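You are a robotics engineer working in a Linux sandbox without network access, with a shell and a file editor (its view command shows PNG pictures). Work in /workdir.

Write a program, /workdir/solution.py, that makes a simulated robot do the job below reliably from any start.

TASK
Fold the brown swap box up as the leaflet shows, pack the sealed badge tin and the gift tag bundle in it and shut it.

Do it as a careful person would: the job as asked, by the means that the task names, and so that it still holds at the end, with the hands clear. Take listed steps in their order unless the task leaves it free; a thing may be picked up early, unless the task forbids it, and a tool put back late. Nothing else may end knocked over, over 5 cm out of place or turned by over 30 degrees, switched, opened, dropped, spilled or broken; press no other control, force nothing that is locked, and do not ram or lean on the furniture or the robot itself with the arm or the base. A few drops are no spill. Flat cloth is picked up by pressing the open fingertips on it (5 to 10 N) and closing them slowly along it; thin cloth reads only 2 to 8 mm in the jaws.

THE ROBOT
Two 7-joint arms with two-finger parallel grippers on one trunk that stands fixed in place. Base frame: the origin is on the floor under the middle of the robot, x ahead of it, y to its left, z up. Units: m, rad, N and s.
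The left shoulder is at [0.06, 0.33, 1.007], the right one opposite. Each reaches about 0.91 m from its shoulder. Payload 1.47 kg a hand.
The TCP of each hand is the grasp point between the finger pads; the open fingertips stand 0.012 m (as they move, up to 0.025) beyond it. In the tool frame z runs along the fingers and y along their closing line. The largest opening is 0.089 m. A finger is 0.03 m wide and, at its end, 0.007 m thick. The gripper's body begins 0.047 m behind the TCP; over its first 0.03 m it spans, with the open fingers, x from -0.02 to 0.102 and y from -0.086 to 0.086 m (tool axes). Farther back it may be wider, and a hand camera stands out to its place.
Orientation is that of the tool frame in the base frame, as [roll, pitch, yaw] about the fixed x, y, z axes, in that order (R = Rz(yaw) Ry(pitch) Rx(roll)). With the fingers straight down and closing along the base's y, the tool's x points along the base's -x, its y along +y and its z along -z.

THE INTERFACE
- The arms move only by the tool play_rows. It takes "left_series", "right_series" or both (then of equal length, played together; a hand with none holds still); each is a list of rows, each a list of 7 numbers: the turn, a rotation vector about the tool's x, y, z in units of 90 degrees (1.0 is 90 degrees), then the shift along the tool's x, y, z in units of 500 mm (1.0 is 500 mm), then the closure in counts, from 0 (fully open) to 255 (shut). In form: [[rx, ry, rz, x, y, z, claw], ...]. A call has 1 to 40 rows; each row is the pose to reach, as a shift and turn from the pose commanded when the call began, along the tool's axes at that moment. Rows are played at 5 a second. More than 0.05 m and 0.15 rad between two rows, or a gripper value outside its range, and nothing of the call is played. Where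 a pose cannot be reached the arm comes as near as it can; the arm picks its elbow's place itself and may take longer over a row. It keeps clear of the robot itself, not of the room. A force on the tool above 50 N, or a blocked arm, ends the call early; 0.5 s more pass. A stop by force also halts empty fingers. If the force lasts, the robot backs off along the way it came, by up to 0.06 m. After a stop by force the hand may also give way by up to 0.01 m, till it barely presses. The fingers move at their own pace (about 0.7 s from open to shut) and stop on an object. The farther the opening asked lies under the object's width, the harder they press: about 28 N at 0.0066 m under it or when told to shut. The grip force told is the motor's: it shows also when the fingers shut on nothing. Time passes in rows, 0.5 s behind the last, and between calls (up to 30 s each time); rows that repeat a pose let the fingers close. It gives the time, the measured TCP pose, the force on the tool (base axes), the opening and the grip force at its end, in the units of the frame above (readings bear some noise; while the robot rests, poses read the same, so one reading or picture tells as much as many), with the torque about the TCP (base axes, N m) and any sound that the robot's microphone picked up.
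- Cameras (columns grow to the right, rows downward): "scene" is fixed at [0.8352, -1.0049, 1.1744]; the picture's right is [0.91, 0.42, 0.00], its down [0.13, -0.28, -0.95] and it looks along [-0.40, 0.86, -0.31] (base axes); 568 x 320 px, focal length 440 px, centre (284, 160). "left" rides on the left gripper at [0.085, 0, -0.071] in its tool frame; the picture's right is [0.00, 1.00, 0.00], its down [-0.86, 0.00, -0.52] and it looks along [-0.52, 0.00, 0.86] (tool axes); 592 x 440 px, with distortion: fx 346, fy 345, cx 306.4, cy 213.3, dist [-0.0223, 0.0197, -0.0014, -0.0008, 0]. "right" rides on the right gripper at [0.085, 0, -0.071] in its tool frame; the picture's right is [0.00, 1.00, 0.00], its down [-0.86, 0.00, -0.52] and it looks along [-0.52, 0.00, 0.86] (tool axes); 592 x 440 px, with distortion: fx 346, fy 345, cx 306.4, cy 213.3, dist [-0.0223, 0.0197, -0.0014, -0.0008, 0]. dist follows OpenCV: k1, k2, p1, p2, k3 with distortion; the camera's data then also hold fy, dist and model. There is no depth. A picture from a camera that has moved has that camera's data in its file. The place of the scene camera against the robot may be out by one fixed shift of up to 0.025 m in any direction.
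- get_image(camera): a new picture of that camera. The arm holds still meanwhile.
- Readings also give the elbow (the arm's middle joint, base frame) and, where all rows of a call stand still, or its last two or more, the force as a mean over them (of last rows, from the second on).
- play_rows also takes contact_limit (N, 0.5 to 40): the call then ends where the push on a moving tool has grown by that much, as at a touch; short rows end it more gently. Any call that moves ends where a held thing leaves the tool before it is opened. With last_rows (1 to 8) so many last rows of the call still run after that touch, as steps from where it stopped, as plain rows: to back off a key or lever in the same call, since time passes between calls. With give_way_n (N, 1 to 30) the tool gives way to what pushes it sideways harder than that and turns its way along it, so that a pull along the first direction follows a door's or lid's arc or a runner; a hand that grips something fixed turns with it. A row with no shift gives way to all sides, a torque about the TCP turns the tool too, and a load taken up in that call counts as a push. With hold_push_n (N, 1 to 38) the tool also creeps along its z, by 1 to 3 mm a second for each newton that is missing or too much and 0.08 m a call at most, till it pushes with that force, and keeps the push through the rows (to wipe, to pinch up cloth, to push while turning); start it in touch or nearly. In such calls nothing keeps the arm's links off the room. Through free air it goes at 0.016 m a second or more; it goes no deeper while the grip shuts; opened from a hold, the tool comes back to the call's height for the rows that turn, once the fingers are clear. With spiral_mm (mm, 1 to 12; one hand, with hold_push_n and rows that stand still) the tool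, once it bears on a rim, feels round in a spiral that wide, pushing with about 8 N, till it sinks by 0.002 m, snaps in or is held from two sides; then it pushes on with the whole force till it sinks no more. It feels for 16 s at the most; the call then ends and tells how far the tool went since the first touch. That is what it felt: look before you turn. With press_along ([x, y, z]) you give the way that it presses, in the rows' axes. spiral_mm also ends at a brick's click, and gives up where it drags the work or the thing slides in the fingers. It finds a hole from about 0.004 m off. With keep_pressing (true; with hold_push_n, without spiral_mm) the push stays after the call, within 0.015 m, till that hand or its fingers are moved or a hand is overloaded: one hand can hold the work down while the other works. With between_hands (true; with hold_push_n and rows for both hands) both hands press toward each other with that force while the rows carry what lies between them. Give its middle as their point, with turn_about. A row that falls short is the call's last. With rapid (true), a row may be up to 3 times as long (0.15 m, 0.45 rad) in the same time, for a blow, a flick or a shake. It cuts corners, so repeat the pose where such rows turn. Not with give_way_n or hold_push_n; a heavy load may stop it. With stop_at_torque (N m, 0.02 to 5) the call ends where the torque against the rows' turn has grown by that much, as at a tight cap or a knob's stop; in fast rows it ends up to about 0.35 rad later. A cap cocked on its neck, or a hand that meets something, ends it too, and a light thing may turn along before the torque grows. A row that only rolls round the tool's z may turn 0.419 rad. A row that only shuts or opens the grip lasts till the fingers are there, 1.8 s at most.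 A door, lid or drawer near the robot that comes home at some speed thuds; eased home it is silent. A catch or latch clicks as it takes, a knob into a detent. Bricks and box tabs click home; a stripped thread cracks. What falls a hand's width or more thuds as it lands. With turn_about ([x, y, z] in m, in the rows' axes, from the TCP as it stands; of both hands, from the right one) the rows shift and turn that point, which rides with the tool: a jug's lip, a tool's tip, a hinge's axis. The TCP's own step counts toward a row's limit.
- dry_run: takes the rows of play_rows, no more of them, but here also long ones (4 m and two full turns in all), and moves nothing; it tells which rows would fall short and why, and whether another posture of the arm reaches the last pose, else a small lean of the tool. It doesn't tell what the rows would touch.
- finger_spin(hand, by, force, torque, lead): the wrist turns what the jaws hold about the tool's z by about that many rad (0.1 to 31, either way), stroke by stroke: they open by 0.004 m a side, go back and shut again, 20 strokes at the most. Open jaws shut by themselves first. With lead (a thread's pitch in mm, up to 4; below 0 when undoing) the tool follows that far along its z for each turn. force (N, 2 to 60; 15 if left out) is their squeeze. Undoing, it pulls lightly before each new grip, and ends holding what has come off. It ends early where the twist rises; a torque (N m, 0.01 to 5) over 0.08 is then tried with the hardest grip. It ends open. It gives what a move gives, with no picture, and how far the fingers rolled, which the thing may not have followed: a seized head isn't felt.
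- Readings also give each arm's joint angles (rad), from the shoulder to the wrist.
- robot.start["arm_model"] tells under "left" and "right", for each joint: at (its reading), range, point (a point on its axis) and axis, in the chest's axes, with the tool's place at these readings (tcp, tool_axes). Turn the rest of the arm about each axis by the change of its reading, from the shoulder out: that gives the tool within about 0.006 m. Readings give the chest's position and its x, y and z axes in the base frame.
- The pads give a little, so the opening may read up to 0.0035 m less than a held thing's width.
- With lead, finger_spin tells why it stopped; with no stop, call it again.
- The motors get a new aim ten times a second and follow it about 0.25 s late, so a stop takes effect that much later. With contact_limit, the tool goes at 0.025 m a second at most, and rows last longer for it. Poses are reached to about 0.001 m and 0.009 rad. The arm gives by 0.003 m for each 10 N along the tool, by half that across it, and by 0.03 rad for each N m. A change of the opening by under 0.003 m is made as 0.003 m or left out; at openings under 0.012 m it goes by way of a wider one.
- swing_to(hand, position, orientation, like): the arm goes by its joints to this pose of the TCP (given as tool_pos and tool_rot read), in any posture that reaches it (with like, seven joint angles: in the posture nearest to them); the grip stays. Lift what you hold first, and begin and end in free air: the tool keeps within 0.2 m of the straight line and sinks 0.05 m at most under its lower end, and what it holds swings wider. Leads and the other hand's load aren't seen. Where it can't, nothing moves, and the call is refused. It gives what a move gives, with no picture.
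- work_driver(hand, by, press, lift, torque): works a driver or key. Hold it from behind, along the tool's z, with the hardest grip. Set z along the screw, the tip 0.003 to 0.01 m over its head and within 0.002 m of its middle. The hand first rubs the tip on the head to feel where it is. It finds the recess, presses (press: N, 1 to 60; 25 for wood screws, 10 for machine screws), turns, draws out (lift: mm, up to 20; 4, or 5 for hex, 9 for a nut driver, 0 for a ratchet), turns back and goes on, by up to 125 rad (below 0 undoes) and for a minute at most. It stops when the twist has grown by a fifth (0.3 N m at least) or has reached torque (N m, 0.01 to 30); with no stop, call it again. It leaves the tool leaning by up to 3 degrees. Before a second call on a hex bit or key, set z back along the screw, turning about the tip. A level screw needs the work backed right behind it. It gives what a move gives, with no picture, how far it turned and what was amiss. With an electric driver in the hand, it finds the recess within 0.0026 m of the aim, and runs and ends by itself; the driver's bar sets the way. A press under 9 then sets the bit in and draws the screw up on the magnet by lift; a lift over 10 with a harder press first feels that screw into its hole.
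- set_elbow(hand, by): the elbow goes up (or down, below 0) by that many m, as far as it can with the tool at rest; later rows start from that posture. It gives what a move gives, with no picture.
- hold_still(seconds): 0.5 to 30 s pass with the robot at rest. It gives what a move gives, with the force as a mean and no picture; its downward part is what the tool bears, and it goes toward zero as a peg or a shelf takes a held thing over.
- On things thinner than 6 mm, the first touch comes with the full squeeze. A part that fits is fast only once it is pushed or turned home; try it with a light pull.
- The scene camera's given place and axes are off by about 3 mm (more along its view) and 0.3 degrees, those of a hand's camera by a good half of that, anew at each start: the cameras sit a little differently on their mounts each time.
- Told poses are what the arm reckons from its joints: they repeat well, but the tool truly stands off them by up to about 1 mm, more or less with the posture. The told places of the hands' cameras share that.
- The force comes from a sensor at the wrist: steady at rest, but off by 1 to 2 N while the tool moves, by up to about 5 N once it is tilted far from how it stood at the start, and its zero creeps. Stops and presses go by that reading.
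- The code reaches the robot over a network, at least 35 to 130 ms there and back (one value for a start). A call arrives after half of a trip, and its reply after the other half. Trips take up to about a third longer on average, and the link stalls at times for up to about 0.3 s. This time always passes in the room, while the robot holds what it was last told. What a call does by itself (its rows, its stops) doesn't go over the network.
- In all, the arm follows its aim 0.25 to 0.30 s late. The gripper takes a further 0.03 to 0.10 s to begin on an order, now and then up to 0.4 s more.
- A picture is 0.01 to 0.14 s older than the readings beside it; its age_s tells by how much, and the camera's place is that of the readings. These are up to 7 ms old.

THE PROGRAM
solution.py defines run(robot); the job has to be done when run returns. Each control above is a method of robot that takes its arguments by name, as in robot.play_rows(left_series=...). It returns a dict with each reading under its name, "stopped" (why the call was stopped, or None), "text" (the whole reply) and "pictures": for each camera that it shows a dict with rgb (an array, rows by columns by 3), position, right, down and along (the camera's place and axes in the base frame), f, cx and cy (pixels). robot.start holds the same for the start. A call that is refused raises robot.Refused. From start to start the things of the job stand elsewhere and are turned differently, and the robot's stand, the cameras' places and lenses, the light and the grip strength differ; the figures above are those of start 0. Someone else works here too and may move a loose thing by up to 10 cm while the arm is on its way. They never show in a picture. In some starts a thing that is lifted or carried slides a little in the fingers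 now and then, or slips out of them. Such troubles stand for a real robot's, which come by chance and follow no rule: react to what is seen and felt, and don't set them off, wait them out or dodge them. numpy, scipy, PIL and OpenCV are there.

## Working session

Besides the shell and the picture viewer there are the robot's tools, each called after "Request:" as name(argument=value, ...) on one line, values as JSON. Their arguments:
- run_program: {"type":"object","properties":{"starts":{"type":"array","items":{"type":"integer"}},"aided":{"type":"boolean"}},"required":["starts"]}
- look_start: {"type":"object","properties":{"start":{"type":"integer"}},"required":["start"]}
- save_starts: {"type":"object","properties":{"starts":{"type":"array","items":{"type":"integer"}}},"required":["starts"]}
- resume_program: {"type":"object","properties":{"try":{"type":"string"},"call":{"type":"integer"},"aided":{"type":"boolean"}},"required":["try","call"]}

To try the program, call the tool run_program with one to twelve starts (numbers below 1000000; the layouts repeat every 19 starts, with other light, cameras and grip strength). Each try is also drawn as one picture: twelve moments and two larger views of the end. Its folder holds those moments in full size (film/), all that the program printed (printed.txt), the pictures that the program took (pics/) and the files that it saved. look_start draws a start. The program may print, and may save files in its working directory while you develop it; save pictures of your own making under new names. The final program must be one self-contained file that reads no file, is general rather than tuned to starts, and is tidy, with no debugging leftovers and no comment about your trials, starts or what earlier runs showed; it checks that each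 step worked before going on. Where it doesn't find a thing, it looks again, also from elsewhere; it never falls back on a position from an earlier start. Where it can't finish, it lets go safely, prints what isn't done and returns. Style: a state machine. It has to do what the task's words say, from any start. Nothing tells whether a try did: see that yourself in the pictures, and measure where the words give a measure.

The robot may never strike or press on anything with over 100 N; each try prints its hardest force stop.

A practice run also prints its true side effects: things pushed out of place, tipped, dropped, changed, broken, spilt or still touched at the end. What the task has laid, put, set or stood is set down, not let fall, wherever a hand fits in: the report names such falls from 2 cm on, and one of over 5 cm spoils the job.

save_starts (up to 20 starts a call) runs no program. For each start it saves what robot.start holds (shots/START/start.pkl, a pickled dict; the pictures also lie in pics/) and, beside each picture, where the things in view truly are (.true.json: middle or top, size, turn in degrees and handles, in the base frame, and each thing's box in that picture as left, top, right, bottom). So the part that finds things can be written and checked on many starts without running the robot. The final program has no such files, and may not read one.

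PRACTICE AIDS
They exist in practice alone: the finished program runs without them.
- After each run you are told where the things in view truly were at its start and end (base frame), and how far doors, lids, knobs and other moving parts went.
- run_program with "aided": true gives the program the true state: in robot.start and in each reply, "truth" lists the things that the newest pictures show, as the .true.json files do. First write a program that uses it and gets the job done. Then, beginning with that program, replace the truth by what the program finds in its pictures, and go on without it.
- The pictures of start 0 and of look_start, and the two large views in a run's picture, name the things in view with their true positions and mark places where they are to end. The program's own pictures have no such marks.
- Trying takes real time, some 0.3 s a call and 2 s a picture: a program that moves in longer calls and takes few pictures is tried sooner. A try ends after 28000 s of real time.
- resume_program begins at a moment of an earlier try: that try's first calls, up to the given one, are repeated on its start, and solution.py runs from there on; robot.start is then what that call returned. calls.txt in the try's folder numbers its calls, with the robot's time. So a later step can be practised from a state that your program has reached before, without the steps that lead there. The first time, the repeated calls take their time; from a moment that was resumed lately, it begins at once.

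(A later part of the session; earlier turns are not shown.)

```bash
cd /workdir && sed -n 1701,2321p solution.py
```

```text
def lift_front(bench, plan):
    hold, way = plan
    bench.hold(hold, 36)
    bench.glance(way.hand)
    if bench.box["inner"] + bench.box["rim"] + bench.box["front"] < 18:
        bench.lift_edge(way, 58)
        bench.expect({"inner": 22, "rim": 2})
        bench.glance(way.hand)
    bench.approach(way, "enter", 8)
    bench.follow(way, "grip")
    bench.pinch(way.hand, 0.8, 6)
    bench.follow(way, "swing")
    bench.expect({"front": 44, "rim": 3, "inner": 30})
    bench.follow(way, "leave")
    bench.let_up(hold.hand)


LOCKED = {"front": 90, "rim": 86, "inner": 94, "side-": 88, "side+": 88, "front ear-": 90, "front ear+": 90}
SPRUNG = {"front": 52, "rim": 33, "inner": 70, "side-": 77, "side+": 77, "front ear-": 78, "front ear+": 78}


def lock_front(bench, plan):
    upright, rim, (roll, tab), _ = plan
    rig, front, back = bench.rig, roll.hand, upright.hand
    bench.approach(upright, "over")
    bench.busy.add(back)
    bench.follow(upright, "down", 4)
    rig.press(back, 10, keep_pressing=True)
    if abs(rig.aim[back].p[2] - bench.leg(upright, "down")[-1].p[2]) > 0.013:
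        raise Trouble("the fingers slipped off the back ears")
    bench.expect({"side-": 92, "side+": 92, "back ear-": 90, "back ear+": 90})
    bench.glance(front, play=10)
    if bench.box["rim"] < SPRUNG["rim"]:
        bench.approach(rim, "enter")
        bench.follow(rim, "raise", 5)
        bench.follow(rim, "bend", 2)
        bench.expect({"front": 51, "rim": 24, "inner": 33})
        bench.follow(rim, "leave")
        bench.glance(front, {"front": span(2, 80)}, play=12)
    if bench.box["front"] < 25:
        raise Trouble("the front wall did not come up")
    bench.approach(roll, "enter")
    bench.follow(roll, "roll", 5)
    bench.busy.add(front)
    bench.follow(roll, "pinch", 5)
    bench.expect({**LOCKED, "back ear-": 78, "back ear+": 78})
    rig.unload(back, 40 * Z)
    bench.follow(tab, "over")
    bench.follow(tab, "down", 3)
    clicks = rig.clicks
    rig.press(back, 28, keep_pressing=True)
    for cycle in range(6):
        if rig.clicks > clicks:
            break
        bench.follow(roll, "tight")
        if cycle > 1 and rig.pose(front).width > 12.5:
            # The tabs stick on the floor short of their slots: ease off, so that the pinch can draw them on.
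            rig.press(back, 8, keep_pressing=True)
            rig.press(back, 28, keep_pressing=True)
        bench.follow(roll, "loose")
    rig.grip(front, 30)
    bench.let_up(back)
    bench.let_up(front)


def seat_front(bench, way):
    bench.hold(way, 26)
    bench.let_up(way.hand)
    bench.expect(LOCKED)
    bench.fixed.update(LOCKED)


def raise_back(bench, plan):
    grip, way, *ears = plan
    rig, front = bench.rig, grip.hand
    bench.grip_wall(grip)
    bench.glance(way.hand)
    for s, ear in zip(SIDES, ears):
        sweep_ear(bench, ear, {sided("back ear", s): 92})
    level, pivot = rig.aim[front], bench.box.to_base([0, -78, 0])

    def tipped(angle):
        R = turn(bench.box.axes[:, 0], angle)
        return Pose(pivot + R @ (level.p - pivot), R @ level.R, 0)

    rig.go(front, *map(tipped, (4, 8, 12)))
    bench.approach(way, "enter")
    rig.play({front: [tipped(a) for a in (8, 4, 0, 0)], way.hand: bench.leg(way, "take")})
    bench.follow(way, "swing")
    bench.expect({"back": 38, "lid": 2})
    bench.follow(way, "leave")
    bench.park(way.hand)
    bench.release_wall(front)


def fold_wing(bench, plan, s):
    (hold, twist, squeeze), name = plan, sided("wing", s)
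    hand = twist.hand
    bench.hold(hold, 26)
    if bench.box[name] < 40:
        bench.glance(hand)
        bench.approach(twist, "enter")
        bench.follow(twist, "grip")
        bench.pinch(hand, 0.8, 6)
        bench.follow(twist, "twist")
        bench.expect({name: 58})
        bench.follow(twist, "leave")
    bench.glance(hand)
    bench.approach(squeeze, "enter")
    bench.follow(squeeze, "fold", 5)
    bench.follow(squeeze, "grip")
    bench.pinch(hand, 2, 12)
    bench.expect({name: 92})
    bench.follow(squeeze, "leave")
    bench.park(hand)
    bench.let_up(hold.hand)


def fold_flap(bench, plan):
    hold, way = plan
    bench.hold(hold, 26)
    bench.glance(way.hand)
    bench.approach(way, "enter")
    bench.follow(way, "grip")
    bench.pinch(way.hand, 0.8, 6)
    bench.follow(way, "twist")
    bench.expect(dict(zip(("back", "lid", "flap"), way.rest)))
    bench.follow(way, "leave")
    bench.park(way.hand)
    bench.let_up(hold.hand)


SHUT = {"back": 88, "lid": 92, "flap": 84, "back ear-": 90, "back ear+": 90}
AJAR = [{"back": back, "lid": lid, "flap": 30} for back, lid in ((38, 30), (42, 42), (52, 46), (66, 60))]


def shut_lid(bench, plan):
    seat, hold, lid, blade = plan
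    rig, front = bench.rig, hold.hand
    seat_front(bench, seat)
    bench.hold(hold, 10)
    bench.glance(lid.hand)
    bench.approach(lid, "enter")
    bench.busy.add(lid.hand)
    bench.follow(lid, "raise")
    if bench.follow(lid, "lower", 5, contact_limit=16):
        raise Trouble("the lid does not come down freely")
    rig.unload(front, bench.box.axes @ [0, -9, 18])
    rig.go(front, shifted(rig.aim[front], bench.box.axes @ [0, -50, 0]))
    bench.follow(blade, "enter")
    bench.follow(lid, "poise", 3)
    bench.follow(blade, "push", 4)
    if bench.follow(lid, "tuck", 3, contact_limit=20):
        raise Trouble("the flap does not go in")
    bench.follow(blade, "leave")
    bench.follow(lid, "shut", 3)
    bench.expect(SHUT)
    bench.follow(lid, "leave", 8)
    bench.busy.clear()


# ---------------------------------------------------------------- the job

Step = namedtuple("Step", "name plan work creases done")
Transfer = namedtuple("Transfer", "cost grasp thing goal")
LOOKOUTS = [np.array([x, y, TABLE_Z]) for x, y in
            ((0.5, 0.3), (0.5, -0.3), (0.75, 0.16), (0.75, -0.2), (0.55, -0.6), (0.55, 0.55), (0.35, 0))]


def is_locked(box):
    return box["front"] > 80 and box["rim"] > 60


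def steps():
    """The leaflet's steps, then the packing and the shutting. done tells from the box whether a step holds."""
    def side(s):
        name = sided("side", s)
        return Step(f"fold the {'right' if s > 0 else 'left'} side up", partial(side_plan, s=s),
                    partial(fold_side, s=s), {name: span(0, 96)}, lambda box: box[name] > 50)

    def ears(end, name):
        names = [sided(name, s) for s in SIDES]
        return Step(f"fold the {name}s in", partial(ears_plan, end=end), partial(fold_ears, end=end),
                    {n: span(0, 90, 10) for n in names}, lambda box: all(box[n] > 60 for n in names))

    def wing(s):
        name = sided("wing", s)
        return Step(f"fold the {'right' if s > 0 else 'left'} wing", partial(wing_plan, s=s), partial(fold_wing, s=s),
                    {name: span(0, 102)}, lambda box: box[name] > 78)

    return [
        side(-1), side(1), ears(FRONT, "front ear"), ears(BACK, "back ear"),
        Step("raise the front wall", front_plan, lift_front, {"front": span(0, 66), "inner": span(0, 66)},
             lambda box: box["front"] > 25),
        Step("roll the inner wall in", lock_plan, lock_front, {}, is_locked),
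        Step("press the tabs home", lambda hands, box: seat_plan(hands[FRONT]), seat_front, {}, None),
        Step("raise the back wall", back_plan, raise_back, {"back": span(0, 60, 4), "lid": span(0, 40, 4)},
             lambda box: box["back"] > 24),
        wing(-1), wing(1),
        Step("fold the flap", flap_plan, fold_flap, {"lid": span(0, 40, 4), "flap": span(0, 90)},
             lambda box: box["flap"] > 30),
        Step("pack the tags", None, "tags", {}, None),
        Step("pack the tin", None, "tin", {}, None),
        Step("shut the lid", shut_plan, shut_lid,
             {"lid": span(2, 92, 3), "back": span(28, 88, 3), "flap": span(-24, 84)},
             lambda box: box["back"] + box["lid"] > 172),
    ]


class State(enum.Enum):
    SURVEY = enum.auto()
    ARRANGE = enum.auto()
    WORK = enum.auto()
    INSPECT = enum.auto()
    RECOVER = enum.auto()
    FINISH = enum.auto()
    END = enum.auto()


class Job(Bench):
    """Each state is a method that returns the next state."""

    MOST_TROUBLES = 7
    MOST_ROUNDS = 220

    def __init__(self, robot):
        super().__init__(robot)
        self.todo = steps()
        self.hands, self.heading, self.slot_side = {}, 0, 1
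        self.troubles = self.moves = self.setbacks = 0
        self.before, self.finished = None, False
        self.carrying = None
        self.packed = set()
        self.shunned = []

    def run(self):
        state, rounds = State.SURVEY, 0
        while state is not State.END:
            rounds += 1
            if rounds > self.MOST_ROUNDS and state is State.ARRANGE:
                state = State.FINISH
            try:
                state = getattr(self, state.name.lower())()
            except Trouble as trouble:
                self.troubles += 1
                if isinstance(trouble, OutOfReach) and state is State.WORK:
                    self.shunned.append(self.box)
                print(f"Trying to {self.todo[0].name if self.todo else 'finish'}: {trouble}")
                state = State.RECOVER

    def overview(self):
        views = []
        for hand in HANDS:
            side = np.sign(SHOULDER[hand][1])
            self.parked.add(other(hand))
            self.fly(hand, camera_at(np.array([330, side * 360, 1310]), np.array([630, side * 220, 735]), -X))
            views.append(self.rig.view(hand))
        self.parked.clear()
        return views

    def spot_things(self, views, kinds):
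        seen = {kind: thing for kind in kinds if (thing := spot_thing(self.eyes, views, kind))}
        self.things.update({kind: surer(self.things.get(kind), thing) for kind, thing in seen.items()})
        return set(seen)

    def survey(self):
        views = self.overview()
        box = self.eyes.search(views, Box(0.55, -0.1), 0.45, np.arange(0, 360, 5))
        fit = self.eyes.fit(views, box, POSE_SLACK)
        if fit.match < 0.5:
            raise Trouble("the blank is not to be seen")
        self.box = fit.box
        self.spot_things(views, KINDS)
        self.planner = Planner(Room(self.eyes, views, self.box, self.things.values()))
        for hand in HANDS:
            views += [self.picture(hand, self.middle(), aside, distance=410, tilt=22) for aside in (-50, 50)]
        fit = self.eyes.fit(views, self.box, POSE_SLACK)
        self.box = fit.box
        self.eyes.learn(fit)
        self.spot_things(views, KINDS)
        self.planner = Planner(Room(self.eyes, views, self.box, self.things.values()))
        self.heading = 0 if cosd(self.box["yaw"]) > 0 else 180
        self.hands = dict(zip((BACK, FRONT), HANDS[::-1] if self.heading else HANDS))
        for kind in KINDS:
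            self.locate(kind)
        return State.ARRANGE

    def loose(self):
        return [thing for kind, thing in self.things.items() if kind not in self.packed]

    def support(self):
        """What has to lie over the table: the floor, and a finger's place beside each edge that is yet to be lifted."""
        flat = [n for n in ("side-", "side+", "inner") if self.box[n] < 15]
        return np.vstack([CORNERS[name] + 22 * PANELS[name].outward for name in ["floor", *flat]]) * [1, 1, 0]

    def arrange(self):
        """Make room for the next step: put the things aside and slide the box to where the arms work well."""
        step = self.todo[0]
        if step.plan is None or self.moves >= 4:
            return State.WORK
        plans = [s.plan(self.hands, self.box) for s in self.todo if s.plan]
        goal = self.planner.place(self.box, plans, self.support(), self.loose(), self.heading, self.shunned)
        swept = np.vstack([box.cloud() for box in between(self.box, goal or self.box)])
        cost, chosen = self.planner.choose(plans[0], goal or self.box)
        for thing in self.loose():
            if thing.gap(swept) < 0.02 or self.planner.choose(plans[0], goal or self.box, thing.balls)[0] > cost + 2:
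                self.moves += 1
                keep_clear = np.vstack([swept[::9], low_points(chosen, goal or self.box)])
                self.transfer(partial(self.way_aside, thing.kind, keep_clear))
                return State.INSPECT
        if not goal:
            return State.WORK
        self.moves += 1
        (self.slide if max(self.box["side-"], self.box["side+"]) > 50 else self.drag)(goal)
        return State.INSPECT

    def drag(self, goal):
        """Slide the blank with both hands pressing on it, far enough apart to turn it."""
        options = []
        for hand in HANDS:
            rated = [(self.planner.choose(way, BASE)[0], way) for way in drag_ways(hand, self.box, goal)]
            options.append([(cost, way, arm_balls(hand, way.legs["slide"][::4])[..., :3])
                            for cost, way in sorted(rated, key=lambda r: r[0])[:50]])

        def cost(pair):
            (cost_a, a, balls_a), (cost_b, b, balls_b) = pair
            return (cost_a + cost_b + excess(-norm(a.spot - b.spot), -260, 35)
                    + excess(-arms_gap(balls_a, balls_b).min(), -0.06, 0.008))

        pair = min(itertools.product(*options), key=cost)
        if cost(pair) > 100:
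            raise Trouble("the hands cannot both reach the blank")
        rig, paths = self.rig, {way.hand: way.legs["slide"] for _, way, _ in pair}
        for hand, path in paths.items():
            self.fly(hand, path[0])
            self.busy.add(hand)
            rig.go(hand, shifted(path[0], 8 * Z))
            rig.go(hand, shifted(path[0], -12 * Z), step=3, contact_limit=4)
            paths[hand] = [pose._replace(p=pose.p + rig.aim[hand].p - path[0].p) for pose in path[:1] * 4 + path]
        rig.play(paths, step=12, spin=5, hold_push_n=7)
        self.box = goal
        for hand in HANDS:
            self.let_up(hand)

    def slide(self, goal):
        way = self.choose(slide_ways(self.box, goal), BASE)
        self.grip_wall(way.grip)
        self.rig.go(way.hand, *way.legs["slide"], step=15, spin=5)
        self.box = goal
        self.release_wall(way.hand)

    def work(self):
        step = self.todo[0]
        self.before = {name: self.box[name] for name in HINGES}
        if step.plan:
            loose = np.vstack([np.zeros((0, 4))] + [thing.balls for thing in self.loose()])
            step.work(self, self.choose(step.plan(self.hands, self.box), self.box, loose, 200))
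        else:
            self.pack(step.work)
        self.finished = True
        return State.INSPECT

    def inspect(self):
        """Look at the box with both hands off it, and go on to the next step if this one holds."""
        step = self.todo[0]
        views = [self.picture(hand, self.middle()) for hand in sorted(HANDS, key=lambda h: h in self.parked)]
        shutting = step.work is shut_lid
        guesses = [self.before] * bool(self.before) + [SPRUNG] * int(self.box["rim"] > 20) + AJAR * shutting
        self.measure(views, step.creases if self.before else {}, guesses)
        seen = self.spot_things(views, KINDS)
        finished, self.finished, self.before = self.finished, False, None
        undone = [kind for kind in seen & self.packed if not self.is_packed(kind)]
        if "front" in self.fixed and not is_locked(self.box):
            self.fixed = {"rim"}
            undone += [lock_front, seat_front]
        if step.work is lock_front and self.box["front"] < 25:
            undone.append(lift_front)
        if shutting and self.box["flap"] < 30 and not step.done(self.box):
            undone.append(fold_flap)
        if undone:
            self.todo[:0] = [s for s in steps() if s.work in undone]
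            self.setbacks += 1
            return State.ARRANGE if self.setbacks < 5 else State.FINISH
        if step.plan is None:
            held = finished and self.is_packed(step.work)
        else:
            held = step.done(self.box) if step.done else finished
        if held:
            self.todo.pop(0)
            self.troubles, self.moves, self.shunned, self.last_alarm = 0, 0, [], None
        elif finished and (step.plan or self.moves > 2):
            self.troubles += 1
            print(f"The try to {step.name} did not hold.")
        if not self.todo or self.troubles > self.MOST_TROUBLES:
            return State.FINISH
        return State.ARRANGE

    def recover(self):
        if self.troubles > self.MOST_TROUBLES + 3:
            return State.FINISH
        if self.carrying:
            self.set_down(self.carrying)
        for hand in sorted(HANDS, key=lambda h: h in self.busy):
            with contextlib.suppress(Trouble):
                self.withdraw(hand)
        if self.troubles > self.MOST_TROUBLES or not self.todo:
            return State.FINISH
        return State.INSPECT if self.hands else State.SURVEY

    def finish(self):
        for hand in HANDS:
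            with contextlib.suppress(Trouble):
                self.park(hand)
        if self.todo:
            print("Not done: " + "; ".join(step.name for step in self.todo) + ".")
        else:
            print("The box is folded, packed and shut.")
        return State.END

    # the tin and the tags

    def is_packed(self, kind):
        """Whether a thing lies in the box, out of the way of the lid's wings and flap and of the other thing."""
        thing = self.things.get(kind)
        inside = thing and (np.abs(self.box.to_box(thing.balls[:, :3])[:, :2]) + thing.balls[:, 3:] * 1000
                            < (71, 64)).all()
        if inside and kind == "tags" and "tin" not in self.packed:
            self.slot_side = np.sign(self.box.to_box(thing.origin)[0])
            inside = thing.gap(slots("tin", self.box, self.slot_side)[0].origin[None]) > 0.022
        (self.packed.add if inside else self.packed.discard)(kind)
        return inside

    def missing(self, kind):
        return kind not in self.things or self.things[kind].misfit == np.inf

    def locate(self, kind):
        """Where a thing lies. One that is missing is looked for round its last place, then all over the table."""
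        last = [self.things[kind].origin] if kind in self.things else []
        for point, hand in itertools.product([*last, self.box.origin, *LOOKOUTS], HANDS):
            if self.missing(kind) and point[1] * np.sign(SHOULDER[hand][1]) > -0.15:
                self.spot_things([self.picture(hand, point, distance=430, tilt=25)], [kind])
        if self.missing(kind):
            raise Trouble(f"the {kind} cannot be seen")
        return self.things[kind]

    def around(self, kind):
        return np.vstack([box_balls(self.box)] + [t.balls for k, t in self.things.items() if k != kind])

    def best_transfer(self, kind, goals, penalties, tilts):
        """The cheapest grasp that suits the thing, one of its goals and the route between them."""
        thing, planner = self.locate(kind), self.planner
        starts = [thing._replace(yaw=thing.yaw + a) for a in range(0, 360, 180 if kind == "tags" else 15)]
        twists = np.abs(wrap(np.subtract.outer([s.yaw for s in starts], [g.yaw for g in goals])))
        options = []
        for hand, tilt in itertools.product(HANDS, tilts):
            grasp = grasp_way(hand, kind, tilt)
            pick = planner.cost(grasp, *frames(starts), self.around(kind))
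            put = planner.cost(grasp, *frames(goals)) + penalties - grasp.bias
            costs = pick[:, None] + put + twists / 180
            options += [Transfer(costs[i, j], grasp, starts[i], goals[j])
                        for i, j in zip(*np.unravel_index(np.argsort(costs, None)[:3], costs.shape))]
        best = None
        for option in sorted(options, key=lambda option: option.cost)[:15]:
            if best is None or option.cost < best.cost:
                strain, _ = planner.choose(carry_ways(*option[1:], self.box, planner.room), BASE)
                option = option._replace(cost=option.cost + max(0, strain - 5) / 2)
                best = min(best or option, option, key=lambda option: option.cost)
        return best

    def way_aside(self, kind, keep_clear, hands=HANDS):
        """A transfer to bare table, away from these points but handy for these hands."""
        thing, room = self.locate(kind), self.planner.room
        spots = np.mgrid[0.26:0.76:0.025, -0.6:0.6:0.025, TABLE_Z:TABLE_Z + 0.001:1].reshape(3, -1).T
        spots = spots[(room.on_table(spots) > 0.07) & (room.clearance(spots + 0.02 * Z) > 0.075)]
        taken = np.vstack([keep_clear] + [t.balls[:, :3] for k, t in self.things.items() if k != kind])
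        gap = norm((spots[:, None] - taken)[..., :2]).min(1)
        reach = np.min([norm((spots - SHOULDER[hand])[:, :2]) for hand in hands], 0)
        penalty = (excess(-gap, -0.14, 0.025) + excess(-gap, -0.08, 0.005) + excess(reach, 0.58, 0.03)
                   + 8 * norm(spots - thing.origin) + 4 * norm(spots - self.box.origin))
        best = np.argsort(penalty)[:40]
        if not len(best):
            raise Trouble("there is no bare place on the table")
        yaws = np.arange(0, 360, 30)
        goals = [Thing(kind, spots[i], yaw) for i in best for yaw in yaws]
        return self.best_transfer(kind, goals, np.repeat(penalty[best], len(yaws)), (0, -15, 15, 30, 45, 58))

    def way_in(self, kind, goals):
        """A transfer straight into the box if one grasp allows it, or else to a handier place."""
        direct = self.best_transfer(kind, goals, 0, (0, -12, 12))
        if direct.cost < 13 * max(1, self.moves - 2):
            return direct
        ease = {hand: self.planner.cost(grasp_way(hand, kind, 0), *frames(goals)).min() for hand in HANDS}
        return self.way_aside(kind, self.box.cloud()[::9], [h for h in HANDS if ease[h] < min(ease.values()) + 5])

    def nudge(self, thing, goal):
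        twist = wrap(2 * (goal.yaw - thing.yaw)) / 2 if thing.kind == "tags" else 0
        plan = nudge_plan(self.hands, self.box.to_box(thing.origin), self.box.to_box(goal.origin), twist)
        hold, way = self.choose(plan, self.box, limit=200)
        self.hold(hold, 14)
        self.approach(way, "over")
        self.follow(way, "down", 3, contact_limit=3)
        self.rig.push(way.hand, 6, -Z, self.leg(way, "slide"), step=2, spin=3)
        self.things[thing.kind] = goal
        self.let_up(way.hand)
        self.park(way.hand)
        self.let_up(hold.hand)

    def pack(self, kind):
        x, y, _ = self.box.to_box(self.locate(kind).origin)
        inside = max(abs(x), abs(y)) < HALF
        if not self.packed:
            self.slot_side = 1 if x > (0 if inside else self.box.to_box(self.locate("tin").origin)[0]) else -1
        goals = slots(kind, self.box, self.slot_side)
        self.moves += 1
        if inside:
            self.nudge(self.things[kind], goals[0])
        else:
            self.transfer(partial(self.way_in, kind, goals))

    def sight(self, view, thing, floor_z):
        """The thing as a picture shows it, turned as near as can be to how it was thought to lie."""
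        seen = spot_thing(self.eyes, [view], thing.kind, floor_z)
        twist = seen and (wrap(2 * (seen.yaw - thing.yaw)) / 2 if thing.kind == "tags" else 0)
        return seen and seen._replace(yaw=thing.yaw + twist)

    def transfer(self, choose):
        """Look at a thing from close by and carry it, choosing anew if it does not lie as was thought."""
        missed = None
        for _ in range(4):
            cost, grasp, thing, goal = choose()
            if cost > 80:
                raise Trouble(f"the {thing.kind} cannot be reached")
            over = in_base(thing, grasp.legs["over"][0])
            self.fly(grasp.hand, over)
            self.rig.go(grasp.hand, over)
            seen = self.sight(self.rig.view(grasp.hand), thing, thing.origin[2])
            if not seen and not (missed and norm(missed.origin - thing.origin) < 0.01):
                self.things[thing.kind] = missed = thing._replace(misfit=np.inf)
                continue
            self.things[thing.kind] = seen = surer(thing, seen or thing)
            if norm(seen.origin - thing.origin) < 0.02 and abs(seen.yaw - thing.yaw) < 15:
                route = self.choose(carry_ways(grasp, seen, goal, self.box, self.planner.room), BASE, limit=160)
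                if self.reach_for(grasp, seen):
                    self.take(grasp, seen)
                    return self.carry(route, seen, goal)
        raise Trouble(f"the {thing.kind} cannot be made out")

    def reach_for(self, way, thing):
        """Come down to just above a thing. Returns False if it is then seen to have been moved."""
        if self.rig.go(way.hand, *(in_base(thing, pose) for pose in way.legs["down"][:-1]), step=5, contact_limit=5):
            self.planner.room.swell(0.012)
            raise Trouble(f"the hand touched something on its way down to the {thing.kind}")
        seen = self.sight(self.rig.view(way.hand), thing, thing.origin[2])
        moved = seen and seen.misfit < DOUBTFUL and (norm(seen.origin - thing.origin) > 0.009
                                                     or abs(seen.yaw - thing.yaw) > 15)
        if moved:
            self.things[thing.kind] = seen
        return not moved

    def take(self, way, thing):
        rig, hand, width = self.rig, way.hand, KINDS[thing.kind].width
        low = in_base(thing, way.legs["down"][-1])
        if rig.go(hand, low, step=5, contact_limit=6) and rig.aim[hand].p[2] > low.p[2] + 0.002:
            raise Trouble(f"the fingers landed on something beside the {thing.kind}")
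        if abs(rig.grip(hand, width - 7) - (width - 1.5)) > 3.5:
            raise Trouble(f"the fingers missed the {thing.kind}")
        self.carrying = hand

    def holds(self, hand):
        return self.rig.pose(hand).width > self.rig.aim[hand].width + 2

    def carry(self, route, thing, goal):
        """Carry a thing to its goal. If that fails, bring it back, or note where it slipped out."""
        rig, hand = self.rig, route.hand
        path = [pose._replace(width=rig.aim[hand].width) for pose in route.legs["carry"]]
        try:
            rig.go(hand, *path, step=20, spin=6, carrying=True)
            self.lower(hand, goal, route.heights[-1])
        except Trouble:
            here = rig.aim[hand]
            self.things[thing.kind] = thing._replace(origin=np.r_[here.p[:2], TABLE_Z], misfit=np.inf)
            if self.holds(hand):
                last = np.argmin([norm((pose.p - here.p)[:2]) + 0.02 * np.abs(pose.R - here.R).sum() for pose in path])
                rig.go(hand, here._replace(p=np.r_[here.p[:2], path[last].p[2]]), *path[last::-1],
                       step=20, spin=6, carrying=True)
                self.things[thing.kind] = thing
            raise
        self.things[thing.kind] = goal
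        self.set_down(hand)

    def lower(self, hand, goal, height):
        """See how the thing sits in the fingers, bring it true over its goal and nearly down to it."""
        rig = self.rig
        view = rig.view(hand)
        held = self.sight(view, goal, height)
        if not self.holds(hand):
            raise Trouble(f"the {goal.kind} slipped out")
        if held and held.misfit < DOUBTFUL + 3 and norm((held.origin - goal.origin)[:2]) < 0.04:
            p, R, width = rig.aim[hand]
            twist = turn(Z, goal.yaw - held.yaw)
            rig.go(hand, Pose(goal.origin * [1, 1, 0] + held.origin * Z + twist @ (p - held.origin), twist @ R, width),
                   carrying=True)
        low = shifted(rig.aim[hand], (goal.origin[2] + 0.012 - height) * 1000 * Z)
        if not self.is_in_place(view) or rig.go(hand, low, step=5, carrying=True, contact_limit=5):
            raise Trouble(f"the place for the {goal.kind} is not as it was")

    def set_down(self, hand):
        """Lower what the hand carries until it rests, then let go."""
        rig, self.carrying = self.rig, None
        if self.holds(hand):
            rig.go(hand, rig.aim[hand]._replace(p=np.r_[rig.aim[hand].p[:2], TABLE_Z + 0.008]), step=3, contact_limit=4)
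            rig.grip(hand, rig.pose(hand).width + 14)
        self.let_up(hand)


def frames(things):
    return np.array([t.origin for t in things]), turn(Z, [t.yaw for t in things])


def run(robot):
    Job(robot).run()
```

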